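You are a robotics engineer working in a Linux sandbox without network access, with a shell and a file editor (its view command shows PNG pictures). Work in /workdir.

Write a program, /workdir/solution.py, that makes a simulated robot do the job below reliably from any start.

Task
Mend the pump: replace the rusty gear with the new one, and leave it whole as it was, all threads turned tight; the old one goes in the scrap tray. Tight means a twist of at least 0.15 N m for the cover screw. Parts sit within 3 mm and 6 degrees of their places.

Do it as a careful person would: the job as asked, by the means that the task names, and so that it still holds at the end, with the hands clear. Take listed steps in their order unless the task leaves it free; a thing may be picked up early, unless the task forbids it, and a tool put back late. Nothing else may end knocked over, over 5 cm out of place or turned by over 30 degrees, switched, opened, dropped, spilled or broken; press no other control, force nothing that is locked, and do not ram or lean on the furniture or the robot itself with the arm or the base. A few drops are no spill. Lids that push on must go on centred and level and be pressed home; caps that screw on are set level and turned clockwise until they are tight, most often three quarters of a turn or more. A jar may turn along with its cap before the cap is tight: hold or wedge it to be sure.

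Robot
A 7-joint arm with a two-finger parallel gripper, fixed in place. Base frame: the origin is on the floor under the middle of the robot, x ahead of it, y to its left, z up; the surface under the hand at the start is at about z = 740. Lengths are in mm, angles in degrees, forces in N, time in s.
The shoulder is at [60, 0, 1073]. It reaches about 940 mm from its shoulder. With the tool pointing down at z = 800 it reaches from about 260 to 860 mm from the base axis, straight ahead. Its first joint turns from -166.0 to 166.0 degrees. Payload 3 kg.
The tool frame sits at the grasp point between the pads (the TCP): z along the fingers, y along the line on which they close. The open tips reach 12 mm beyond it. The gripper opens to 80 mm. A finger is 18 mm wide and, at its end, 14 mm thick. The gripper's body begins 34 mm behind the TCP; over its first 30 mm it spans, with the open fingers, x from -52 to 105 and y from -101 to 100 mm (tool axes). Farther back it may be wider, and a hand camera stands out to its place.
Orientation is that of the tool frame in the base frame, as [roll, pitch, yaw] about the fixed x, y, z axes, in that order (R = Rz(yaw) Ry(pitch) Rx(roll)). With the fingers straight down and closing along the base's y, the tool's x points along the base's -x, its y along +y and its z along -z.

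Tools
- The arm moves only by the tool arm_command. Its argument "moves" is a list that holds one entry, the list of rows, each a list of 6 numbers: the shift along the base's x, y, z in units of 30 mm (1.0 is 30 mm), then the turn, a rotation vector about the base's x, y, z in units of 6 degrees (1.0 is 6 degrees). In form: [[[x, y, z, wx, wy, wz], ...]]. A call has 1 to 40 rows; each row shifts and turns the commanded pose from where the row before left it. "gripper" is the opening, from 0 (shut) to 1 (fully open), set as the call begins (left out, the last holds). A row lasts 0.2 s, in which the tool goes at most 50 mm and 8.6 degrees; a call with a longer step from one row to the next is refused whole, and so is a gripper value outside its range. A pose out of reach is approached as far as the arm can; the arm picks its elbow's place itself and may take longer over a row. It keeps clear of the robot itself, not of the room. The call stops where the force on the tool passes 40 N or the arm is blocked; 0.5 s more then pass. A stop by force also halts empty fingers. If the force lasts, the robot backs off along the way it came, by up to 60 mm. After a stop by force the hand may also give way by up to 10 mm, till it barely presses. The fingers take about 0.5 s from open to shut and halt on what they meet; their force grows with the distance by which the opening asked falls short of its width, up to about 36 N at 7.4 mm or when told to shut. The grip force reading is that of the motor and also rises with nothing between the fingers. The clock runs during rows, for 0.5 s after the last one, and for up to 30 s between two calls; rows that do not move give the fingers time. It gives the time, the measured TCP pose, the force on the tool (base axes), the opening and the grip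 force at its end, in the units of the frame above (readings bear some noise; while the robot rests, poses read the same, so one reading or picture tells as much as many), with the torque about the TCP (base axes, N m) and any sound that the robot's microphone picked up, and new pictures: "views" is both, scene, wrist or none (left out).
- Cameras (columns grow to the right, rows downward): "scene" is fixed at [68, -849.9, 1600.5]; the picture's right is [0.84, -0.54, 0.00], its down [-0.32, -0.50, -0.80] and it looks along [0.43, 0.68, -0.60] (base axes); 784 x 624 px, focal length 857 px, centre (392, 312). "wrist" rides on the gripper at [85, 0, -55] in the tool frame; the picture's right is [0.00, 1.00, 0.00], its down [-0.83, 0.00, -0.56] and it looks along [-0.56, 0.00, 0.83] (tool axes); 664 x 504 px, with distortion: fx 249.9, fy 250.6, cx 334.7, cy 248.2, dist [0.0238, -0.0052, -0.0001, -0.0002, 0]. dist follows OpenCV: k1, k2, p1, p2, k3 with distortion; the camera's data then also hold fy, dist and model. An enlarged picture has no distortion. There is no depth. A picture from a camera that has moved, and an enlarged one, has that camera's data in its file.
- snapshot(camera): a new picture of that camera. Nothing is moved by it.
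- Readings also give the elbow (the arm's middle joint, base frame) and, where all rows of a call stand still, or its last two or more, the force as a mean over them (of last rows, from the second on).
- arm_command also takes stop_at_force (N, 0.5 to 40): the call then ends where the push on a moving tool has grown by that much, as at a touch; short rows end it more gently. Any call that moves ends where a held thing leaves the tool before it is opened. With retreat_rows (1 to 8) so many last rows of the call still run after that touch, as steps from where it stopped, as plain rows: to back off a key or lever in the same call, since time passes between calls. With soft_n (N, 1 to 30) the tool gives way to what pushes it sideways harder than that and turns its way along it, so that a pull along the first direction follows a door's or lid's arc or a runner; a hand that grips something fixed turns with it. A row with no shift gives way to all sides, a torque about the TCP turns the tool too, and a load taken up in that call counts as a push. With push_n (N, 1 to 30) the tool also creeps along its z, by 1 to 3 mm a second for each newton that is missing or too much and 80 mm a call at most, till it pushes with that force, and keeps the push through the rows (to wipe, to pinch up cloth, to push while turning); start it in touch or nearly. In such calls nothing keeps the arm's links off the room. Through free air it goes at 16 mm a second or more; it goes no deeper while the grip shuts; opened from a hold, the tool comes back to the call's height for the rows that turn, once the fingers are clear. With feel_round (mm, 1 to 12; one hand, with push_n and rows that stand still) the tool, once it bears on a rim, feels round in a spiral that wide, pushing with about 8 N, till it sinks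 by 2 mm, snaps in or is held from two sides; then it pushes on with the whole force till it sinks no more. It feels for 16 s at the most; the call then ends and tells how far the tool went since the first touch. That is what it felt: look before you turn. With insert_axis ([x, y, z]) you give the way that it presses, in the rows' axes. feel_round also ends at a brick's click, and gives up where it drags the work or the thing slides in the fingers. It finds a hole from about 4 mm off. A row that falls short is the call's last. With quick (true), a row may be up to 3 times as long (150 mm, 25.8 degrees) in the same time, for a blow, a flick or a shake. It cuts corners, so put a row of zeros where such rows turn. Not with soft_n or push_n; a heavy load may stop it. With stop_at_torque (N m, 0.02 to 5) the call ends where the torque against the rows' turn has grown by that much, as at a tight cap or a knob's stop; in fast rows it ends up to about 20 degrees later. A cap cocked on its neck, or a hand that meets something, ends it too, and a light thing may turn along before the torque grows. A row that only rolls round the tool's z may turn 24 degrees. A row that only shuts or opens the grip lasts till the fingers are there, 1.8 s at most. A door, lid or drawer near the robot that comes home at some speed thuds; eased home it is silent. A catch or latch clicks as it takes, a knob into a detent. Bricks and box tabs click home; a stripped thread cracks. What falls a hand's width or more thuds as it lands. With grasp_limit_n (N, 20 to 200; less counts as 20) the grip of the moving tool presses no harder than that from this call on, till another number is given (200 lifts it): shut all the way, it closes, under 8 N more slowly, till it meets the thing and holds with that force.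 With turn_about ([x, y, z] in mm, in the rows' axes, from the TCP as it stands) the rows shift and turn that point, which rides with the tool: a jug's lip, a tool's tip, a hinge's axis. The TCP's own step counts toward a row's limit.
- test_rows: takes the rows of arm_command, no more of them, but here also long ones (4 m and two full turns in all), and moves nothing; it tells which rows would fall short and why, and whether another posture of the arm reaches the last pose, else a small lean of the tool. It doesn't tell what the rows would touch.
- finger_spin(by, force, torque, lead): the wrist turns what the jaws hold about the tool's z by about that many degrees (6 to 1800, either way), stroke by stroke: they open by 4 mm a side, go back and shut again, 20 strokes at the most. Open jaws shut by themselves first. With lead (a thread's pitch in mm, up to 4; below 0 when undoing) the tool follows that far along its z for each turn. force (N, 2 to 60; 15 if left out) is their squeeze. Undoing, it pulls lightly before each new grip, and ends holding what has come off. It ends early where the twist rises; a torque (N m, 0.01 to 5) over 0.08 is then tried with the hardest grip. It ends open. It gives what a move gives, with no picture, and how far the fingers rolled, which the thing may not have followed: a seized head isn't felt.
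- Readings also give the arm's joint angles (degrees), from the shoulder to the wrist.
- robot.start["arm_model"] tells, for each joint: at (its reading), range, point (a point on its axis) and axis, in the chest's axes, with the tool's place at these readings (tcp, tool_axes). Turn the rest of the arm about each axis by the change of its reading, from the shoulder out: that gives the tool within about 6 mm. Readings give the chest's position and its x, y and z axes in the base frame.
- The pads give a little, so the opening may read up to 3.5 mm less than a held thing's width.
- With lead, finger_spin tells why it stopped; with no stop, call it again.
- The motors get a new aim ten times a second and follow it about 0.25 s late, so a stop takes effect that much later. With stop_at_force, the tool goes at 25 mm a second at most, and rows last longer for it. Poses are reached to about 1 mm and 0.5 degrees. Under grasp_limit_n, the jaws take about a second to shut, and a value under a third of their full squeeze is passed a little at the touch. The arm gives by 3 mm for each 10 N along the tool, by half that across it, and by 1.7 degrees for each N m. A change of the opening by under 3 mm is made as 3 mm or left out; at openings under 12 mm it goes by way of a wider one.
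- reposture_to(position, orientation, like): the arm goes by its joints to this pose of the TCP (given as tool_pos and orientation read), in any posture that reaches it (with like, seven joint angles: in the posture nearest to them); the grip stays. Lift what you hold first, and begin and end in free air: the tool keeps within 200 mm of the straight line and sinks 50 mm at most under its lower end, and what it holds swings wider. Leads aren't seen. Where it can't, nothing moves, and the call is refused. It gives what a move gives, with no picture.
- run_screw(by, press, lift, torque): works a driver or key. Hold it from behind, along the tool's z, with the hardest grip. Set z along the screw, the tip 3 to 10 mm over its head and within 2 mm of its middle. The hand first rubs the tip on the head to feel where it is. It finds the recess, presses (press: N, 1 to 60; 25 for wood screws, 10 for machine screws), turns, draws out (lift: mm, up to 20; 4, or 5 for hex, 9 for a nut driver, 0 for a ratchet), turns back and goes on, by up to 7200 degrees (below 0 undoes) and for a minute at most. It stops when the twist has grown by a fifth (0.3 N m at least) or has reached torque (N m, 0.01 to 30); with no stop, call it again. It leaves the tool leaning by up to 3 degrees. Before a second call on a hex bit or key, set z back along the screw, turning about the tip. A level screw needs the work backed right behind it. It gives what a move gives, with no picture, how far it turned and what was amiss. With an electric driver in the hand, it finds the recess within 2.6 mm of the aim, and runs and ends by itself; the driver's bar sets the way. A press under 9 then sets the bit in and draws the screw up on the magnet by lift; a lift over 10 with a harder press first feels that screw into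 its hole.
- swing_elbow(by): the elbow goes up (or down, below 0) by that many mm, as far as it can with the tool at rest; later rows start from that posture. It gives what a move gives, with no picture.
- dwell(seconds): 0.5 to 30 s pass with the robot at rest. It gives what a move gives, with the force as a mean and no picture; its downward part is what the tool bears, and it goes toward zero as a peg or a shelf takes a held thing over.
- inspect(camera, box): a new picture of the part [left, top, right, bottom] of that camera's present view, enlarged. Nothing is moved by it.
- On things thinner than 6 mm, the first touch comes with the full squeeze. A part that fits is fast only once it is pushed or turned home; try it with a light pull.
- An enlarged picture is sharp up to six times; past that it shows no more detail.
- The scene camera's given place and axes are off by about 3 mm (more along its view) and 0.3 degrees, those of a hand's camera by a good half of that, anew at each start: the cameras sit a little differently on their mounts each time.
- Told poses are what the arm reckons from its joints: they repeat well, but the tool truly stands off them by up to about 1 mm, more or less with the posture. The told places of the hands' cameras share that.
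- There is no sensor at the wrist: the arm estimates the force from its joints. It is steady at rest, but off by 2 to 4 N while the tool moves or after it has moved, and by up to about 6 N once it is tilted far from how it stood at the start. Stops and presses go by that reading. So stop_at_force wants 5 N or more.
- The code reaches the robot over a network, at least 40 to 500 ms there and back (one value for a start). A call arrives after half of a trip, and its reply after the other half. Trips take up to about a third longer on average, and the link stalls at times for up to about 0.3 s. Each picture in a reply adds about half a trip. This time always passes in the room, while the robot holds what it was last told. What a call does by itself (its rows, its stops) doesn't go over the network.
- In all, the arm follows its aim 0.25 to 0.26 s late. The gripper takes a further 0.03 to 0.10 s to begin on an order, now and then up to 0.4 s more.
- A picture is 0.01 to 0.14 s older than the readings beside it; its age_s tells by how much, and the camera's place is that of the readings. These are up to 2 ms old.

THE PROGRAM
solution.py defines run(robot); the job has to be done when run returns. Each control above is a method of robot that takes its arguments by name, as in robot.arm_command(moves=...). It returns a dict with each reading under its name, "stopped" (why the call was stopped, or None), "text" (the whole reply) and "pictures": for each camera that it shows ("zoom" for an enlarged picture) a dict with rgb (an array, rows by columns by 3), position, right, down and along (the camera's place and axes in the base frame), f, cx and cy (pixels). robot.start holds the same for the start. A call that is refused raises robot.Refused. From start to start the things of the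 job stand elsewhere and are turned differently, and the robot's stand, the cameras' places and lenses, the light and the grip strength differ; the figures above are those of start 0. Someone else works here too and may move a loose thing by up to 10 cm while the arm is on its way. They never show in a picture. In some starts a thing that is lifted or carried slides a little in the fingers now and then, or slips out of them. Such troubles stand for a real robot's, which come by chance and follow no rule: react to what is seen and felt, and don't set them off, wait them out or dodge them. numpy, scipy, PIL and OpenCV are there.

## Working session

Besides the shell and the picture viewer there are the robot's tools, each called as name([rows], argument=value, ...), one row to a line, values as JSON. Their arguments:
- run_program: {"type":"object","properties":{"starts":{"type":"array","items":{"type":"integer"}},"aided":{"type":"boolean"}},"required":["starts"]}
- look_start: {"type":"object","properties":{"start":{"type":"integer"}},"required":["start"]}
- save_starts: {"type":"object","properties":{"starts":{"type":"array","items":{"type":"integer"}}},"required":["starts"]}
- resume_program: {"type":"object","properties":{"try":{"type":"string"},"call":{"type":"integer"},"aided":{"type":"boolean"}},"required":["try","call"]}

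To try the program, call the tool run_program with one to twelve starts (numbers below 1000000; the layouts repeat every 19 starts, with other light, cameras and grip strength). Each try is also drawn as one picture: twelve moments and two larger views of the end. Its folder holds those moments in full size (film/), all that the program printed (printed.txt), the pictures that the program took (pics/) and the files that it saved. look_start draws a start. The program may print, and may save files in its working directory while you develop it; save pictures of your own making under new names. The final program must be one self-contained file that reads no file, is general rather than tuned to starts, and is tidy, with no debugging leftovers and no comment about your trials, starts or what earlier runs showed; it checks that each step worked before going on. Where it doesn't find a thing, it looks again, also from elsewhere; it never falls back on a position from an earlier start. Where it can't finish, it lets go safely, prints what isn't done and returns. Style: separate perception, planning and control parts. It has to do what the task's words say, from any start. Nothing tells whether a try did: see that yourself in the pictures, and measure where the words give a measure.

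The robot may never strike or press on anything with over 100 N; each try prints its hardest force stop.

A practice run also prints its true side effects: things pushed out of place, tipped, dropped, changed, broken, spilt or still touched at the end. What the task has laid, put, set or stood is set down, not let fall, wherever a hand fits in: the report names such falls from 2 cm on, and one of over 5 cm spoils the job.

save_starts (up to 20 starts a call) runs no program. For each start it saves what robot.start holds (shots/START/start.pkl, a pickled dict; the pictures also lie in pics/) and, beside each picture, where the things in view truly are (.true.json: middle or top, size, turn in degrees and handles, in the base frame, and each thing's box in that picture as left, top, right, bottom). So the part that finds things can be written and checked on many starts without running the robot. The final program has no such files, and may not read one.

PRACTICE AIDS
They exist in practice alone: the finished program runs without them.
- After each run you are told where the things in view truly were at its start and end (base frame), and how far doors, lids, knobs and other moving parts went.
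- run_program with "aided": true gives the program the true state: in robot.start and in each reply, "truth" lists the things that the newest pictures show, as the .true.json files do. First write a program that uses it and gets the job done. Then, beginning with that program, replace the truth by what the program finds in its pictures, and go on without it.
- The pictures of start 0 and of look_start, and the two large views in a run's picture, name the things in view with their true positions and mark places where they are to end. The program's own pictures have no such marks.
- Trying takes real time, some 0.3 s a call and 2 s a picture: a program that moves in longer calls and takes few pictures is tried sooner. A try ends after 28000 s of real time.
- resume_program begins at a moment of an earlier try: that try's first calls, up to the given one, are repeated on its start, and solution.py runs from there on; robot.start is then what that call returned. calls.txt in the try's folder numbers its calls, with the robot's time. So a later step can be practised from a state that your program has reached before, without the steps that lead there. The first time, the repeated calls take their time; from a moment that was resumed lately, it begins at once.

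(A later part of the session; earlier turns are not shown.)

```bash
cd /workdir; grep -H "passed its\|left the tool\|Setback" runs/021_*/log.txt | cut -c1-230; for k in fit_pump take_stock "find_tray" fit_held "push_down" fit_heads; do echo "-- $k"; grep -H "$k" runs/021_*/log.txt | sed 's/runs.021_start//; s/.log.txt//' | sed "s/$k//" | cut -c1-130 | awk -v k=$k 'k!="fit_pump" || NR%2==0'; done
```

```text
runs/021_start60/log.txt:[48 107s]   stop: stopped in row 1: the force on the tool passed its limit at 40 N (the readings are from after the stop); the c F [0.4, -1.5, -0.6] gap 11.8
runs/021_start60/log.txt:[367 947s]   stop: stopped in row 1: the force on the tool passed its limit at 40 N (the readings are from after the stop); the c F [0.2, -0.9, -0.5] gap 18.5
runs/021_start60/log.txt:[367 947s] turn_screw -> Setback the fingers missed a screw's head
runs/021_start60/log.txt:[367 947s] tighten_screws -> Setback the fingers missed a screw's head
runs/021_start60/log.txt:[367 947s] PRINT Setback: the fingers missed a screw's head.
runs/021_start60/log.txt:[387 994s]   stop: stopped in row 1: the force on the tool passed its limit at 40 N (the readings are from after the stop); the c F [0.0, 0.0, 0.4] gap 11.9
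runs/021_start63/log.txt:[47 96s]   stop: stopped in row 1: the force on the tool passed its limit at 40 N (the readings are from after the stop); the c F [-0.3, -0.8, 1.1] gap 11.9
runs/021_start63/log.txt:[105 236s]   stop: stopped in row 2: the force on the tool passed its limit at 40 N (the readings are from after the stop); the c F [0.6, 0.0, -0.2] gap 11.8
runs/021_start63/log.txt:[213 476s] scrap_old_gear -> Setback the scrap tray does not stay in its place
runs/021_start63/log.txt:[213 476s] PRINT Setback: the scrap tray does not stay in its place.
-- fit_pump
58:[32 63s]  0.73 [359.9 570.9 790.7] yaw 44.89 tilt 0.18 mount [-1.6  0.2  0.5] [-1.3 -0.6  0. ] 
59:[32 54s]  0.75 [430.9 570.5 790.9] yaw 44.88 tilt 0.15 mount [-0.2 -0.3  1.2] [1.5 1.6 1. ] 
60:[32 63s]  0.75 [430.7 431.  790.6] yaw 45.01 tilt 0.28 mount [1.8 2.1 0.8] [ 0.3 -0.9 -0.5] 
61:[32 54s]  0.72 [428.8 642.6 790.8] yaw 45.29 tilt 0.16 mount [-1.3 -0.2 -3. ] [0.6 0.  0.1] 
62:[32 54s]  0.74 [429.7 502.8 790.1] yaw 45.02 tilt 0.16 mount [-1.   0.6  3.6] [-0.2  0.5 -0.5] 
63:[32 56s]  0.72 [360.8 572.1 790.9] yaw 44.90 tilt 0.19 mount [-0.2 -0.2  0.5] [ 1.1  0.4 -0.1] 
64:[32 54s]  0.75 [463.9 535.1 790.2] yaw 45.13 tilt 0.06 mount [-1.8  0.5 -2.5] [2.5 0.4 0.7] 
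65:[32 67s]  0.75 [502.  569.6 790.3] yaw 44.96 tilt 0.23 mount [1.4 0.4 1.4] [ 1.6 -1.  -1.4] 
66:[32 53s]  0.75 [429.7 429.2 791. ] yaw 45.18 tilt 0.05 mount [-0.3  1.   0.6] [ 2.2 -0.2  0.1] 
67:[32 54s]  0.73 [396.1 605.1 790.7] yaw 45.01 tilt 0.11 mount [ 2.1 -0.3  3.9] [-2.5 -0.2 -0.6] 
68:[32 54s]  0.74 [288.  570.1 790.7] yaw 44.96 tilt 0.04 mount [ 1.7  1.7 -1.7] [ 0.1 -0.6 -0.5] 
69:[32 54s]  0.74 [465.2 534.5 790.5] yaw 44.91 tilt 0.10 mount [ 0.2  1.5 -2.3] [-0.1  0.7  0.2] 
-- take_stock
58:[38 78s]  [359.7 570.7 790.7] 44.9 | true@38 P[-0.3  0.7  9.3] yaw -45.0 tilt 0 (13c)
59:[38 68s]  [430.7 570.5 790.9] 44.9 | true@38 P[-0.2  0.9  9.1] yaw -45.0 tilt 0 (15c)
60:[38 78s]  [430.5 430.7 790.6] 45.0 | true@38 P[-0.9 -0.2  9.4] yaw -45.0 tilt 0 (11c)
61:[38 66s]  [428.9 642.8 790.8] 45.3 | true@38 P[ 0.2 -1.3  9.2] yaw -45.0 tilt 0 (14c)
62:[38 68s]  [429.8 502.6 790.1] 45.0 | true@38 P[-0.9 -1.3  9.9] yaw -45.0 tilt 0 (14c)
63:[38 69s]  [360.6 572.  790.9] 44.9 | true@38 P[-1.8  0.4  9.1] yaw -45.0 tilt 0 (14c)
64:[38 66s]  [464.  535.1 790.2] 45.1 | true@38 P[ 1.4 -0.1  9.8] yaw -45.0 tilt 0 (14c)
65:[38 82s]  [501.7 569.5 790.3] 45.0 | true@38 P[0.5 1.6 9.7] yaw -45.0 tilt 0 (14c)
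66:[38 67s]  [429.8 429.2 791. ] 45.2 | true@38 P[0.7 0.4 9. ] yaw -45.0 tilt 0 (14c)
67:[38 67s]  [396.3 605.  790.7] 45.0 | true@38 P[0.5 2.3 9.3] yaw -45.0 tilt 0 (14c)
68:[38 67s]  [288.  570.1 790.7] 45.0 | true@38 P[ 1.3 -0.1  9.3] yaw -45.0 tilt 0 (14c)
69:[38 68s]  [465.1 534.6 790.5] 44.9 | true@38 P[0.9 1.1 9.5] yaw -45.0 tilt 0 (15c)
-- find_tray
58:[32 63s]  0.60 P[ -68.6 -270.9  -50. ] yaw 92.1 tilt 0.0 
58:[183 453s]  0.30 P[ -70.7 -267.3  -50. ] yaw 89.8 tilt 0.0 
58:[192 473s]  0.85 P[ -69.6 -269.9  -50. ] yaw 89.8 tilt 0.0 
58:[206 500s]  0.50 P[ -54.  -258.9  -50. ] yaw -0.3 tilt 0.0 
59:[32 54s]  0.56 P[ -79.1 -124.6  -50. ] yaw -10.1 tilt 0.0 
59:[192 427s]  0.02 P[ 86.  105.2 -50. ] yaw 42.9 tilt 0.0 
59:[201 444s]  0.82 P[ -81.1 -124.5  -50. ] yaw -9.7 tilt 0.0 
59:[215 467s]  0.57 P[ -71.  -125.8  -50. ] yaw -10.4 tilt 0.0 
60:[32 63s]  0.59 P[ -33.7 -173.5  -50. ] yaw 2.7 tilt 0.0 
60:[182 458s]  0.55 P[ -40.6 -175.4  -50. ] yaw -0.7 tilt 0.0 
60:[196 479s]  0.66 P[ -38.3 -174.4  -50. ] yaw 3.9 tilt 0.0 
61:[32 54s]  0.57 P[ -22.7 -192.2  -50. ] yaw 104.7 tilt 0.0 
61:[187 422s]  0.29 P[ -41.6 -209.5  -50. ] yaw 14.7 tilt 0.0 
61:[196 438s]  0.86 P[ -22.6 -191.7  -50. ] yaw 104.4 tilt 0.0 
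61:[210 462s]  0.32 P[  -4.  -177.2  -50. ] yaw 14.8 tilt 0.0 
61:[219 481s]  0.80 P[ -21.3 -194.7  -50. ] yaw 103.5 tilt 0.0 
62:[32 54s]  0.59 P[ -30.3 -176.4  -50. ] yaw 1.2 tilt 0.0 
62:[197 433s]  0.38 P[ -32.9 -163.4  -50. ] yaw 1.2 tilt 0.0 
62:[200 435s]  0.52 P[ -31.  -173.3  -50. ] yaw 1.1 tilt 0.0 
62:[214 452s]  0.78 P[ -30.  -174.7  -50. ] yaw -0.6 tilt 0.0 
63:[32 56s]  0.60 P[ -69.8 -270.7  -50. ] yaw 90.8 tilt 0.0 
63:[198 452s]  0.40 P[ -70.4 -250.4  -50. ] yaw 90.6 tilt 0.0 
63:[201 455s]  0.33 P[ -70.4 -250.   -50. ] yaw 90.6 tilt 0.0 
63:[210 472s]  0.84 P[ -69.9 -270.4  -50. ] yaw 90.4 tilt 0.0 
63:[213 476s]  0.64 P[ -54.4 -258.3  -50. ] yaw 0.1 tilt 0.0 
63:[227 499s]  0.39 P[ -70.2 -250.2  -50. ] yaw 90.2 tilt 0.0 
64:[32 54s]  0.69 P[ -35.8 -182.4  -50. ] yaw 70.2 tilt 0.0 
64:[180 401s]  0.42 P[ -45.2 -204.3  -50. ] yaw 69.9 tilt 0.0 
64:[183 403s]  0.31 P[ -45.3 -204.3  -50. ] yaw 69.8 tilt 0.0 
64:[192 419s]  0.86 P[ -36.5 -181.4  -50. ] yaw 70.7 tilt 0.0 
64:[195 424s]  0.41 P[ -40.7 -189.5  -50. ] yaw 70.4 tilt 0.0 
64:[209 440s]  0.42 P[ -45.  -204.3  -50. ] yaw 70.2 tilt 0.0 
65:[32 67s]  0.75 P[ -32.1 -185.4  -50. ] yaw 120.5 tilt 0.0 
65:[187 473s]  0.58 P[ -29.4 -188.6  -50. ] yaw 120.4 tilt 0.0 
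65:[201 496s]  0.58 P[ -34.8 -196.3  -50. ] yaw 121.0 tilt 0.0 
66:[32 53s]  0.56 P[ -69.6 -269.2  -50. ] yaw 89.1 tilt 0.0 
66:[186 419s]  0.34 P[ -72.7 -286.2  -50. ] yaw 88.7 tilt 0.0 
66:[195 434s]  0.85 P[ -69.6 -269.3  -50. ] yaw 90.4 tilt 0.0 
66:[209 458s]  0.68 P[ -71.2 -274.9  -50. ] yaw 91.4 tilt 0.0 
67:[32 54s]  0.58 P[ -20.2 -211.9  -50. ] yaw -1.8 tilt 0.0 
67:[196 420s]  0.62 P[ -28.  -208.7  -50. ] yaw -3.2 tilt 0.0 
67:[210 436s]  0.84 P[ -21.8 -210.9  -50. ] yaw -1.9 tilt 0.0 
68:[32 54s]  0.77 P[ -45.5 -183.   -50. ] yaw 131.7 tilt 0.0 
68:[194 442s]  0.52 P[ -44.3 -183.8  -50. ] yaw 130.9 tilt 0.0 
68:[208 459s]  0.74 P[ -43.2 -185.1  -50. ] yaw 130.5 tilt 0.0 
69:[32 54s]  0.63 P[ -59.5 -143.9  -50. ] yaw 68.8 tilt 0.0 
69:[233 516s]  0.28 P[ -85.9 -146.   -50. ] yaw -22.0 tilt 0.0 
69:[242 533s]  0.83 P[ -61.1 -142.   -50. ] yaw 67.5 tilt 0.0 
69:[256 557s]  0.37 P[ -37.6 -141.9  -50. ] yaw -22.0 tilt 0.0 
-- fit_held
58:[159 403s]  0.75 moved [ 0.7  0.3 -0.7] turned [-0.2  0.  -0.2] 
58:[194 483s]  0.38 moved [ 0.6 -0.1 -0.7] turned [ 0.1 -1.6  0.6] 
58:[219 542s]  0.29 moved [ 2.2 -0.  -0.8] turned [-0.2  1.9  0.2] 
58:[244 609s]  0.69 moved [ 0.5  0.2 -0.3] turned [0.1 0.5 0. ] 
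59:[168 386s]  0.76 moved [-0.1  0.5 -0.3] turned [-0.2  0.1 -0.2] 
59:[203 452s]  0.40 moved [ 0.5  0.3 -1. ] turned [-0.2 -0.8  0.5] 
59:[228 500s]  0.35 moved [ 0.3  0.4 -0.2] turned [-0.   1.2  0.4] 
59:[255 548s]  0.70 moved [-0.1  0.  -0.7] turned [-0.5  0.2  0. ] 
60:[158 408s]  0.64 moved [-0.5 -0.6  0. ] turned [-0.  -0.4 -0.1] 
60:[184 461s]  0.40 moved [-0.4 -0.4 -1.1] turned [-0.1 -1.3  1. ] 
60:[209 522s]  0.23 moved [ 0.9 -0.9 -0.3] turned [-0.1  1.2 -0.6] 
60:[233 577s]  0.70 moved [ 0.4 -0.8  0.2] turned [-0.3 -0.   0.2] 
61:[162 378s]  0.69 moved [0.3 0.5 0.2] turned [-0.3 -0.1 -0.1] 
61:[198 447s]  0.39 moved [ 0.4 -0.5 -0.7] turned [-0.  -0.9 -0.3] 
61:[232 508s]  0.27 moved [-1.4 -0.5  0.4] turned [ 0.1 -1.9  0.4] 
61:[256 556s]  0.63 moved [-0.6 -0.   0.5] turned [ 0.  -0.2 -0.4] 
62:[173 391s]  0.72 moved [ 0.5 -0.4 -0.5] turned [0.4 0.1 0.3] 
62:[202 438s]  0.37 moved [ 0.9 -0.4 -0.9] turned [-0.2 -0.3  0.6] 
62:[228 487s]  0.30 moved [-0.1 -0.4 -0.3] turned [0.2 0.6 0.5] 
62:[253 535s]  0.64 moved [ 0.5 -0.5 -0.4] turned [-0.3  0.3  0.8] 
63:[174 409s]  0.54 moved [-0.6 -0.5 -0.2] turned [ 0.  -0.9  0.1] 
63:[215 484s]  0.41 moved [-0.9  1.  -0.6] turned [-0.3 -1.4  0.2] 
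63:[240 534s]  0.15 moved [ 0.3 -0.4 -0.6] turned [-0.   0.9 -0.9] 
63:[264 579s]  0.57 moved [-0.2 -0.8  0. ] turned [-0.1 -0.  -0.2] 
64:[153 357s]  0.73 moved [ 0.1  0.7 -0.2] turned [-0.1  0.3 -0.2] 
64:[197 426s]  0.35 moved [ 0.3 -0.8  0.1] turned [ 0.3 -0.5  0.4] 
64:[222 472s]  0.32 moved [-1.   0.9 -0.2] turned [-0.2 -1.6 -1.3] 
64:[246 530s]  0.71 moved [ 0.3  0.9 -0.5] turned [ 0.5  0.4 -0.1] 
65:[160 420s]  0.75 moved [ 0.6 -0.3 -0.3] turned [-0.4  0.1 -0.3] 
65:[189 477s]  0.42 moved [ 0.6  0.1 -1.4] turned [ 0.1 -1.2  0.3] 
65:[215 535s]  0.38 moved [ 0.6 -0.1  0.2] turned [-0.1  0.7 -2. ] 
65:[239 604s]  0.69 moved [ 0.4 -0.4 -0.5] turned [0.1 0.2 0.1] 
66:[162 376s]  0.74 moved [ 0.8  0.6 -0.5] turned [-0.2  0.4 -0.3] 
66:[197 443s]  0.42 moved [ 0.4  0.7 -1.3] turned [-0.2 -1.6 -0.4] 
66:[224 495s]  0.23 moved [ 0.4  0.4 -1.3] turned [-0.1  0.2 -0.8] 
66:[248 544s]  0.61 moved [ 0.2  0.5 -0.6] turned [-0.4  0.3 -0.2] 
67:[171 376s]  0.73 moved [-0.5  0.3  0.5] turned [-0.2 -0.5 -0. ] 
67:[198 422s]  0.42 moved [-0.2  0.9 -0.6] turned [-0.  -1.1  0.3] 
67:[223 472s]  0.27 moved [ 0.5  0.6 -0.2] turned [-0.2  1.6 -0.4] 
67:[249 522s]  0.68 moved [-0.1 -0.2 -0.3] turned [-0.2 -0.1 -0.3] 
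68:[170 400s]  0.67 moved [ 0.   0.6 -0.1] turned [ 0.2 -0.1  0. ] 
68:[196 444s]  0.38 moved [-0.6  1.1  0.4] turned [-0.1 -0.5  0. ] 
68:[222 498s]  0.26 moved [-0.2  0.6  0.3] turned [-0.   0.6  1. ] 
68:[247 558s]  0.59 moved [-0.   0.9 -0.2] turned [ 0.3  0.  -0.4] 
69:[209 474s]  0.69 moved [ 0.3  0.3 -0.4] turned [-0.1  0.  -0.3] 
69:[244 542s]  0.37 moved [ 0.7  0.4 -1. ] turned [-0.1 -1.6 -0.2] 
69:[269 589s]  0.26 moved [-0.4  0.3 -0. ] turned [-0.1 -1.3  1.7] 
69:[294 640s]  0.62 moved [ 0.4  0.8 -0.4] turned [-0.3  0.5  0. ] 
-- push_down
58:[18 41s]  P[ -0.6 -23.9  33. ] yaw 0.0 tilt 0.1 
58:[222 566s]  P[  0.8 -12.8  13.4] yaw 98.2 tilt 2.0 
58:[247 632s]  P[ 0.2  0.4 15.5] yaw 90.8 tilt 0.8 
59:[18 37s]  P[ -1.  -23.4  33.2] yaw 0.0 tilt 0.1 
59:[232 512s]  P[ -0.5 -15.7  13.4] yaw 86.3 tilt 1.8 
59:[258 570s]  P[ 0.9 -0.2 15.1] yaw 90.0 tilt 0.4 
60:[18 41s]  P[ -0.4 -24.   32.9] yaw -0.0 tilt 0.1 
60:[212 536s]  P[ -2.2 -15.7  13. ] yaw 121.1 tilt 1.3 
60:[236 590s]  P[-1.8  0.  16.3] yaw 90.0 tilt 0.9 
61:[18 36s]  P[  0.8 -23.7  33.1] yaw -0.2 tilt 0.1 
61:[235 520s]  P[ -1.6 -16.   13.8] yaw 113.5 tilt 2.2 
61:[259 579s]  P[ 0.6  0.4 16.8] yaw 89.7 tilt 0.6 
62:[18 36s]  P[  0.1 -24.6  32.4] yaw 0.1 tilt 0.1 
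62:[231 499s]  P[ -1.9 -15.9  13.8] yaw 73.4 tilt 0.9 
62:[256 557s]  P[ 0.   0.1 16. ] yaw 90.2 tilt 0.7 
63:[18 37s]  P[ -0.4 -24.3  33.2] yaw 0.0 tilt 0.2 
63:[243 542s]  P[ -0.6 -14.2  13.2] yaw 91.7 tilt 0.1 
63:[267 597s]  P[-1.7 -0.  16.1] yaw 89.9 tilt 0.4 
64:[18 36s]  P[ -0.2 -24.6  32.5] yaw 0.1 tilt 0.3 
64:[225 495s]  P[  0.1 -15.2  14.5] yaw 68.9 tilt 1.8 
64:[249 543s]  P[ 0.4  0.5 16.3] yaw 89.5 tilt 0.6 
65:[18 44s]  P[  0.2 -24.   32.6] yaw -0.0 tilt 0.2 
65:[218 560s]  P[  1.2 -14.1  16.1] yaw 92.4 tilt 12.6 
65:[242 627s]  P[-0.2 -0.8 15.9] yaw 89.2 tilt 0.5 
66:[18 34s]  P[  0.7 -24.6  33.3] yaw 0.2 tilt 0.2 
66:[227 509s]  P[ -0.3 -16.9  12.6] yaw 78.7 tilt 0.8 
66:[251 566s]  P[ 1.1 -0.8 14.5] yaw 89.9 tilt 0.1 
67:[18 36s]  P[  0.3 -23.7  33. ] yaw 0.1 tilt 0.2 
67:[228 486s]  P[ -0.  -14.9  13.6] yaw 115.7 tilt 1.8 
67:[252 539s]  P[-0.2 -0.5 15.9] yaw 90.4 tilt 0.5 
68:[18 36s]  P[ -0.  -23.5  33. ] yaw -0.1 tilt 0.1 
68:[225 522s]  P[  0.5 -15.9  12. ] yaw 87.5 tilt 1.3 
68:[250 577s]  P[ 0.4 -0.5 15.9] yaw 89.3 tilt 0.2 
69:[18 36s]  P[  0.6 -24.2  32.8] yaw -0.1 tilt 0.3 
69:[273 604s]  P[  1.7 -14.4  13.7] yaw 105.5 tilt 1.6 
69:[298 663s]  P[ 1.5 -1.  15.8] yaw 89.8 tilt 0.4 
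-- fit_heads
58:[261 658s]  5.4/0.79 5.2/0.73 5.2/0.74 5.1/0.81 
58:[367 962s]  0.1/0.86 0.2/0.85 0.1/0.87 0.0/0.85 
58:[423 1111s]  0.1/0.86 0.1/0.85 -0.0/0.84 0.0/0.88 
59:[272 592s]  5.1/0.82 4.8/0.78 4.9/0.80 5.3/0.83 
59:[372 850s]  0.3/0.87 -0.1/0.85 -0.1/0.87 0.3/0.90 
59:[424 982s]  -0.0/0.88 -0.4/0.87 -0.2/0.87 0.2/0.89 
60:[250 616s]  5.0/0.81 4.9/0.78 4.9/0.77 5.1/0.80 
60:[355 904s]  -0.1/0.87 -0.1/0.86 0.1/0.84 0.1/0.89 
60:[375 960s]  0.0/0.86 0.2/0.87 0.0/0.86 -0.0/0.88 
60:[416 1070s]  -0.0/0.88 -0.2/0.86 -0.1/0.86 0.0/0.87 
61:[273 600s]  5.3/0.82 4.7/0.79 4.6/0.72 4.8/0.82 
61:[380 859s]  0.1/0.83 -0.2/0.81 -0.3/0.82 0.1/0.87 
61:[429 985s]  0.2/0.83 -0.1/0.81 -0.1/0.82 0.2/0.85 
62:[270 578s]  5.2/0.84 4.7/0.79 4.8/0.81 5.2/0.81 
62:[374 837s]  0.3/0.86 -0.1/0.86 -0.1/0.86 0.2/0.88 
62:[422 965s]  0.3/0.86 -0.1/0.85 -0.0/0.84 0.4/0.89 
63:[281 619s]  5.0/0.79 5.0/0.76 5.1/0.76 5.0/0.78 
63:[382 889s]  0.1/0.84 0.0/0.82 0.0/0.85 0.2/0.87 
63:[435 1025s]  -0.0/0.84 0.0/0.84 -0.1/0.84 0.1/0.87 
64:[263 564s]  5.3/0.80 5.2/0.78 4.9/0.81 5.1/0.80 
64:[368 839s]  0.2/0.86 0.2/0.86 0.5/0.83 0.2/0.90 
64:[419 968s]  -0.2/0.86 -0.0/0.85 -0.0/0.87 -0.2/0.87 
65:[256 654s]  5.1/0.84 5.2/0.80 5.2/0.81 5.1/0.81 
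65:[363 961s]  0.2/0.86 0.1/0.87 -0.0/0.88 0.1/0.90 
65:[416 1112s]  0.1/0.84 0.2/0.84 0.1/0.84 -0.1/0.87 
66:[265 586s]  4.9/0.77 4.8/0.74 5.1/0.77 5.2/0.78 
66:[368 845s]  0.2/0.85 0.1/0.85 -0.1/0.84 0.2/0.87 
66:[418 973s]  0.2/0.88 -0.1/0.88 -0.1/0.85 0.2/0.89 
67:[266 560s]  5.1/0.80 5.0/0.80 5.0/0.73 5.4/0.77 
67:[378 841s]  0.0/0.87 0.0/0.85 0.0/0.85 0.1/0.87 
67:[429 970s]  0.0/0.87 0.1/0.86 0.1/0.86 0.1/0.87 
68:[264 598s]  5.2/0.81 5.2/0.79 5.1/0.81 5.2/0.80 
68:[372 880s]  0.2/0.87 0.1/0.87 0.1/0.86 0.2/0.89 
68:[424 1011s]  0.0/0.85 0.2/0.87 0.0/0.88 0.1/0.85 
69:[312 685s]  5.0/0.82 4.9/0.80 5.1/0.83 5.4/0.82 
69:[424 962s]  0.1/0.87 -0.0/0.85 0.0/0.85 0.2/0.89 
69:[476 1091s]  0.1/0.87 -0.1/0.86 -0.0/0.86 0.2/0.88 
```

```bash
cd /workdir && ls && wc -l src/*.py && cat mk.sh && cat devhooks.py && cat src/a_geometry.py
```

```text
base.py
dev.py
devhooks.py
exp
mk.sh
mont.py
pics
rec.py
runs
shots
solution.py
src
start0
  307 src/a_geometry.py
  374 src/b_perception.py
  220 src/c_planning.py
  228 src/d_control.py
  325 src/e_job.py
 1454 total
#!/bin/bash
# ./mk.sh [final | extra.py]
cd /workdir
if [ "$1" = final ]; then cat src/*.py > solution.py; else cat src/*.py devhooks.py $1 > solution.py; fi
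python -c "import solution" && wc -l solution.py


# ---- development hooks (never in the final file) ----
import pickle as _pk, time as _tm, traceback as _tb, builtins as _bi
np.set_printoptions(precision=1, suppress=True, linewidth=200)
_LOG, _REC, _ST = [], [], {"t": 0, "n": 0, "truth": {}, "pump": None}


def _log(*a):
    _LOG.append(f"[{_ST['n']} {_ST['t']:.0f}s] " + " ".join(str(x) for x in a))


def print(*a):
    _log("PRINT", *a)
    _bi.print(f"[{_ST['n']}]", *a)


def _p(pose):
    if pose is None:
        return "None"
    f = _ST["pump"].inverse() if _ST["pump"] else Pose()
    q = f * pose
    return f"P{q.t} yaw {q.yaw:.1f} tilt {pose.tilt:.1f}"


def _tr(name):
    x = _ST["truth"].get({"cover": "pump cover", "scrap tray": "pump scrap"}.get(name, name))
    if not x:
        return ""
    f = _ST["pump"].inverse() if _ST["pump"] else Pose()
    return f" | true@{x['n']} P{f(x.get('centre', x.get('top')))} yaw {x['yaw']} tilt {x.get('tilt')}"


class _Robot:
    def __init__(s, robot):
        s.r, s.Refused, s.start = robot, robot.Refused, robot.start
        s.keep("start", {}, robot.start, True)

    def keep(s, name, kw, r, full=False):
        q = dict(r)
        q["pictures"] = {c: {k: v for k, v in p.items() if k != "rgb" or full} for c, p in (r.get("pictures") or {}).items()}
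        _REC.append((name, kw, q))
        _ST["t"] = r.get("time_s", _ST["t"])
        for x in r.get("truth") or []:
            _ST["truth"][x["name"]] = dict(x, n=_ST["n"])

    def __getattr__(s, name):
        def call(**kw):
            r = getattr(s.r, name)(**kw)
            _ST["n"] += 1
            s.keep(name, kw, r)
            if r.get("stopped"):
                _log("  stop:", r["stopped"][:110], "F", r.get("ft_force"), "gap", r.get("finger_gap"))
            return r
        return call


def _wrap(owner, name, say):
    f = owner[name] if isinstance(owner, dict) else getattr(owner, name)

    def g(*a, **k):
        t = _tm.process_time()
        try:
            r = f(*a, **k)
        except Setback as e:
            _log(name, "-> Setback", e)
            raise
        s = say(r, *a, **k)
        if s is not None:
            _log(name, s, f"({_tm.process_time() - t:.0f}c)" if _tm.process_time() - t > 3 else "")
        return r
    owner.__setitem__(name, g) if isinstance(owner, dict) else setattr(owner, name, g)


def _s(r):
    return f"{r.score:.2f} {_p(r.pose)}"


def _pumpsay(r, *a):
    _ST["pump"] = Pose(r[0].pose.t, turn(Z * r[0].pose.yaw))
    return f"{r[0].score:.2f} {r[0].pose.t} yaw {r[0].pose.yaw:.2f} tilt {r[0].pose.tilt:.2f} mount {r[1].t} {turn_vector(r[1].R) * 10}"


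def _stock(r, s):
    _ST["pump"] = s.pump
    return f"{s.pump.t} {s.pump.yaw:.1f}" + _tr("cover")


_G = globals()
_wrap(_G, "fit_pump", _pumpsay)
for _n in ("fit_cover", "fit_gear", "fit_idler", "find_tray"):
    _wrap(_G, _n, lambda r, *a, **k: _s(r))
_wrap(_G, "fit_heads", lambda r, *a: " ".join(f"{h.pose.t[2] - 20:.1f}/{h.score:.2f}" for h in r))
_wrap(_G, "fit_held", lambda r, v, sh, g: f"{r.score:.2f} moved {r.pose.t - g.t} turned {turn_vector(r.pose.R @ g.R.T)}")
_wrap(_G, "choose_landing", lambda r, t, load, *a: f"{load.name} {_p(r)}")
_wrap(Scout, "take_stock", _stock)
_wrap(Scout, "find_gear", lambda r, s, name, *a: name + _tr(name))
_wrap(Scout, "find_cover", lambda r, s: _tr("cover"))
_wrap(Hand, "take", lambda r, s, name, g, *a: f"{name} {_p(Pose(g.tool.t, g.tool.R @ turn(Y * 180)))} width {g.width:.0f} gap {s.arm.gap} miss {s.arm.tool.t - g.tool.t}")
_wrap(Hand, "lift", lambda r, s, h: f"{r} z {s.arm.tool.t[2]:.1f}")
_wrap(Arm, "push_down", lambda r, s, *a, **k: _p(Pose(s.tool.t, s.tool.R @ turn(Y * 180))))
_wrap(Arm, "tug", lambda r, s, h: f"{r:.1f}")
_wrap(Job, "turn_screw", lambda r, s, screw, sense, e: f"{screw} {sense} undone {s.undone[screw]:.0f}")
for _n in ("take_cover_off", "scrap_old_gear", "fit_new_gear", "put_cover_on", "tighten_screws"):
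    _wrap(Job, _n, lambda r, s: f"==== {r}")
_run = run


def run(robot):
    try:
        (_DEV_RUN if "_DEV_RUN" in _G else _run)(_Robot(robot))
    except Exception:
        _log(_tb.format_exc())
        _bi.print(_tb.format_exc()[-600:])
    finally:
        open("log.txt", "w").write("\n".join(_LOG) + "\n")
        _pk.dump(_REC, open("rec.pkl", "wb"))
"""Mend the gear pump: cover off, rusty gear to the scrap tray, new gear in, cover on, screws tight.

Lengths are in mm, angles in degrees and forces in N; places are in the robot's base frame.
"""
import itertools
from collections import namedtuple

import cv2
import numpy as np
from scipy import ndimage
from scipy.optimize import least_squares
from scipy.spatial.transform import Rotation

# ======================================================================================
# Geometry and the shapes of the parts
# ======================================================================================

X, Y, Z = np.eye(3)


def wrap(angle, period=360.0):
    return (angle + period / 2) % period - period / 2


def unit(vectors):
    return vectors / np.maximum(np.linalg.norm(vectors, axis=-1, keepdims=True), 1e-9)


def turn(rotation_vector):
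    return Rotation.from_rotvec(rotation_vector, degrees=True).as_matrix()


def turn_vector(matrix):
    return Rotation.from_matrix(matrix).as_rotvec(degrees=True)


def bearing(vector):
    return float(np.degrees(np.arctan2(vector[1], vector[0])))


def level_distance(a, b):
    return float(np.hypot(a[0] - b[0], a[1] - b[1]))


def lattice(*axes):
    return np.stack(np.meshgrid(*axes, indexing="ij"), -1).reshape(-1, len(axes)).astype(float)


def spread(half, step):
    return step * np.arange(-int(half / step), int(half / step) + 1)


class Pose:
    """A rigid placement; calling it maps points from its own frame to the outer one."""

    def __init__(self, t=(0, 0, 0), R=np.eye(3)):
        self.t, self.R = np.array(t, float), R

    def __call__(self, points):
        return np.asarray(points, float) @ self.R.T + self.t

    def __mul__(self, inner):
        return Pose(self(inner.t), self.R @ inner.R)

    def inverse(self):
        return Pose(-self.t @ self.R, self.R.T)

    def nudged(self, shift=(0, 0, 0), rotation=(0, 0, 0)):
        return Pose(self.t + shift, turn(rotation) @ self.R)

    @property
    def axis(self):
        return self.R[:, 2]

    @property
    def tilt(self):
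        return float(np.degrees(np.arccos(np.clip(self.R[2, 2], -1, 1))))

    @property
    def yaw(self):
        """The turn about the vertical, tilt apart."""
        return bearing((self.R[0, 0] + self.R[1, 1], self.R[1, 0] - self.R[0, 1]))


def levelled(pose, pivot):
    """The pose swung about a pivot until it stands level."""
    upright = turn(Z * pose.yaw)
    return Pose(pivot + upright @ pose.R.T @ (pose.t - pivot), upright)


def circle(radius, centre=(0, 0), corners=24):
    angles = np.linspace(0, 2 * np.pi, corners, endpoint=False)
    return np.add(centre, radius * np.c_[np.cos(angles), np.sin(angles)])


def rectangle(half_x, half_y, cut=0.0):
    """An anticlockwise outline, its corners cut off by the given amount."""
    quarter = np.array([(half_x, half_y - cut), (half_x - cut, half_y)][:2 if cut else 1])
    half = np.r_[quarter, quarter[::-1] * (-1, 1)]
    return np.r_[half, -half]


def at_height(outline, z):
    return np.c_[outline, np.full(len(outline), float(z))]


class Shape:
    """A part as convex upright blocks, which hide things, and the edges that a picture shows."""

    SKIN = 0.3

    def __init__(self, spacing):
        self.spacing = spacing
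        self.blocks, self.corners, self.rods = [], [], []
        self.points, self.tangents = np.zeros((0, 3)), np.zeros((0, 3))

    def block(self, outline, low, high):
        sides = unit(np.roll(outline, -1, 0) - outline)
        normals = np.r_[at_height(sides[:, ::-1] * (1, -1), 0), [Z, -Z]]
        limits = np.r_[(normals[:-2, :2] * outline).sum(1), high, -low]
        self.blocks.append((normals, limits - self.SKIN))
        self.corners.append(np.r_[at_height(outline, low), at_height(outline, high)])

    def path(self, corners):
        points, tangents = self._sample(np.asarray(corners, float))
        self.points, self.tangents = np.r_[self.points, points], np.r_[self.tangents, tangents]

    def loop(self, outline, z):
        self.path(at_height(np.r_[outline, outline[:1]], z))

    def rod(self, centre, radius, low, high, bevel=0.0):
        self.block(circle(radius, centre), low, high - bevel)
        self.loop(circle(radius - bevel / 2, centre, 48), high - bevel / 2)
        self.rods.append((np.array(centre, float), radius, low, high - bevel))

    def _sample(self, corners):
        steps = np.diff(corners, axis=0)
        along = np.r_[0, np.cumsum(np.linalg.norm(steps, axis=1))]
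        count = max(1, round(along[-1] / self.spacing))
        marks = (np.arange(count) + 0.5) * along[-1] / count
        piece = np.searchsorted(along, marks) - 1
        tangents = unit(steps)[piece]
        return corners[piece] + tangents * (marks - along[piece])[:, None], tangents

    def edges(self, eye):
        """The edge points that can be seen from the eye, and their directions."""
        found = [(self.points, self.tangents)]
        for centre, radius, low, high in self.rods:
            towards = eye[:2] - centre
            share = radius / np.linalg.norm(towards)
            for side in (1, -1) if share < 0.9 else ():
                across = side * np.sqrt(1 - share ** 2) * towards[::-1] * (-1, 1)
                limb = centre + share * (share * towards + across)
                found.append(self._sample(np.array([[*limb, low], [*limb, high]])))
        points, tangents = (np.concatenate(part) for part in zip(*found))
        seen = np.ones(len(points), bool)
        for normals, limits in self.blocks:
            slope = (eye - points) @ normals.T + 1e-9
            crossing = (limits - points @ normals.T) / slope
            enter = np.where(slope < 0, crossing, 0).max(1)
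            seen &= enter >= np.where(slope > 0, crossing, 1).min(1)
        return points[seen], tangents[seen]

    def bulk(self):
        """Points over the surface, for clearances."""
        return np.concatenate([fill(corners) for corners in self.corners])


def fill(corners, step=6.0):
    """Points that fill a convex block, given as a lower outline followed by an upper one."""
    lower, upper = np.split(np.asarray(corners, float), 2)
    points = []
    for share in np.linspace(0, 1, 2 + int(np.linalg.norm(upper - lower, axis=1).max() / step)):
        layer = lower + share * (upper - lower)
        middle = layer.mean(0)
        rings = 1 + int(np.linalg.norm(layer - middle, axis=1).max() / step) if share in (0, 1) else 1
        for a, b in zip(layer, np.roll(layer, -1, 0)):
            side = np.linspace(a, b, 1 + int(np.linalg.norm(b - a) / step), endpoint=False)
            points += [middle + (side - middle) * (1 - k / rings) for k in range(rings)]
    points = np.concatenate(points)
    return points[np.unique(np.round(points / (step / 2)), axis=0, return_index=True)[1]]


# The pump's and the cover's frames coincide when the cover is on: the origin is the middle of the
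# joint face and y points to the drive shaft. A gear's origin is the middle of its teeth.
TABLE_Z = 740.0
BODY_HEIGHT = 50.0
COVER_OUTLINE, COVER_WIDTH, COVER_HEIGHT = rectangle(29, 50, 5), 58.0, 20.0
SHAFT, IDLER, SHAFT_HEIGHT = np.array([0.0, 15.0]), np.array([0.0, -15.0]), 42.0
SCREWS = np.array([(-19.0, -39.0), (19.0, -39.0), (19.0, 39.0), (-19.0, 39.0)])
HEAD_RADIUS, HEAD_HEIGHT, SCREW_PITCH, SCREW_TRAVEL = 6.5, 8.0, 1.25, 5.0
GEAR_RADIUS, GEAR_ROOT, GEAR_FACE, TOOTH_PITCH = 17.3, 11.5, 10.0, 30.0
STUB_RADIUS, GEAR_FOOT, GEAR_TOP = 6.0, 22.0, 26.0
TRAY_HALF, TRAY_HEIGHT, TRAY_FLOOR = (65.0, 50.0), 25.0, 4.0
TOOTH = np.array([(11.4, -1.35), (14.3, -1.55), (17.3, -0.45), (17.3, 0.45), (14.3, 1.55), (11.4, 1.35)])
TEETH = [TOOTH @ turn(Z * TOOTH_PITCH * k)[:2, :2].T for k in range(12)]


def add_cover(shape, screw_lift):
    shape.block(COVER_OUTLINE, 0, COVER_HEIGHT)
    shape.loop(rectangle(28.85, 49.85, 5), COVER_HEIGHT - 0.15)
    shape.loop(circle(7.4, IDLER, 48), COVER_HEIGHT + 0.5)
    shape.loop(circle(7.3, SHAFT, 48), COVER_HEIGHT)
    for place in SCREWS:
        add_head(shape, place, COVER_HEIGHT + screw_lift)


def add_head(shape, place, low):
    shape.rod(place, HEAD_RADIUS, low, low + HEAD_HEIGHT, 0.6)
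    shape.loop(circle(HEAD_RADIUS, place, 48), low + 0.2)


def add_body(shape):
    plate_top = 10 - BODY_HEIGHT
    shape.block(rectangle(40, 80), -BODY_HEIGHT, plate_top)
    shape.loop(rectangle(40, 80), plate_top)
    shape.block(COVER_OUTLINE, plate_top, 0)
    shape.block(rectangle(51, 9), -19, -1)
    shape.rod(SHAFT, STUB_RADIUS, 0, SHAFT_HEIGHT, 1.2)
    for place in lattice((-24, 24), (-68, 68)):
        shape.block(circle(7, place, 8), plate_top, plate_top + 7)


def cover_shape(screw_lift, spacing=2.0):
    shape = Shape(spacing)
    add_cover(shape, screw_lift)
    return shape


def closed_pump_shape(screw_lift=0.0, spacing=2.0):
    shape = cover_shape(screw_lift, spacing)
    add_body(shape)
    return shape


def open_pump_shape():
    shape = Shape(2.0)
    add_body(shape)
    shape.loop(COVER_OUTLINE, 0)
    for place in SCREWS:
        shape.loop(circle(4.5, place, 48), -0.3)
    return shape


def gear_shape(spacing=1.5):
    shape = Shape(spacing)
    shape.block(circle(GEAR_ROOT), -GEAR_FACE, GEAR_FACE)
    for tooth in TEETH:
        shape.block(tooth, -GEAR_FACE, GEAR_FACE)
        tip = tooth[2:4].mean(0)
        shape.path([[*tip, -GEAR_FACE], [*tip, GEAR_FACE]])
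    for z in (-GEAR_FACE, GEAR_FACE):
        shape.loop(np.concatenate(TEETH), z)
    shape.rod((0, 0), STUB_RADIUS, -GEAR_FOOT + 1.2, GEAR_TOP, 1.2)
    shape.loop(circle(STUB_RADIUS - 0.6, corners=48), -GEAR_FOOT + 0.6)
    return shape


def crown_shape():
    """What shows of a gear that stands in the pump."""
    shape = Shape(1.5)
    shape.loop(np.concatenate(TEETH), GEAR_FACE)
    shape.rod((0, 0), STUB_RADIUS, GEAR_FACE, GEAR_TOP, 1.2)
    return shape


def head_shape():
    shape = Shape(1.0)
    add_head(shape, (0, 0), 0.0)
    return shape


def tray_shape():
    shape = Shape(6.0)
    shape.block(rectangle(*TRAY_HALF, 5), 0, TRAY_HEIGHT)
    shape.loop(rectangle(*TRAY_HALF, 5), TRAY_HEIGHT - 1)
    shape.loop(rectangle(TRAY_HALF[0] - 1, TRAY_HALF[1] - 1, 5), 1)
    return shape


def hand_blocks(gap):
    """The hand's convex pieces in the tool frame: body, camera, plug and fingers."""
    def layer(x, y, z):
        return [(x[0], y[0], z), (x[1], y[0], z), (x[1], y[1], z), (x[0], y[1], z)]

    blocks = [layer((-19, 19), (-101, 101), -34) + layer((-33, 33), (-103, 103), -100),
              layer((76, 106), (-15, 15), -47) + layer((40, 106), (-15, 15), -100),
              layer((-52, -20), (-25, 25), -56) + layer((-56, -20), (-25, 25), -100)]
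    for side in (1, -1):
        def span(inner, outer):
            return side * (gap / 2 + inner), side * (gap / 2 + outer)
        blocks += [layer((-9, 9), span(0, 14), 12) + layer((-9, 9), span(0, 16), -10),
                   layer((-9, 9), span(3, 16), -5) + layer((-11, 11), span(15, 29), -34)]
    return np.array(blocks, float)


def hand_bulk(gap):
    return np.concatenate([fill(block, 8.0) for block in hand_blocks(gap)])


PUMP, COVER, TRAY, OLD_GEAR, NEW_GEAR = "pump", "cover", "scrap tray", "rusty gear", "new gear"
GEAR, ROUGH_GEAR, CROWN, HEAD, TRAY_SHAPE = gear_shape(), gear_shape(3.0), crown_shape(), head_shape(), tray_shape()
BULKS = {PUMP: open_pump_shape().bulk(),
         COVER: np.r_[cover_shape(SCREW_TRAVEL).bulk(), at_height(SCREWS, -SCREW_TRAVEL)],
         TRAY: np.concatenate([fill(np.r_[at_height(wall, 0), at_height(wall, TRAY_HEIGHT)], 4.0)
                               for wall in np.stack([rectangle(*TRAY_HALF), np.roll(rectangle(*TRAY_HALF), 1, 0)], 1)]),
         OLD_GEAR: GEAR.bulk(), NEW_GEAR: GEAR.bulk()}
```

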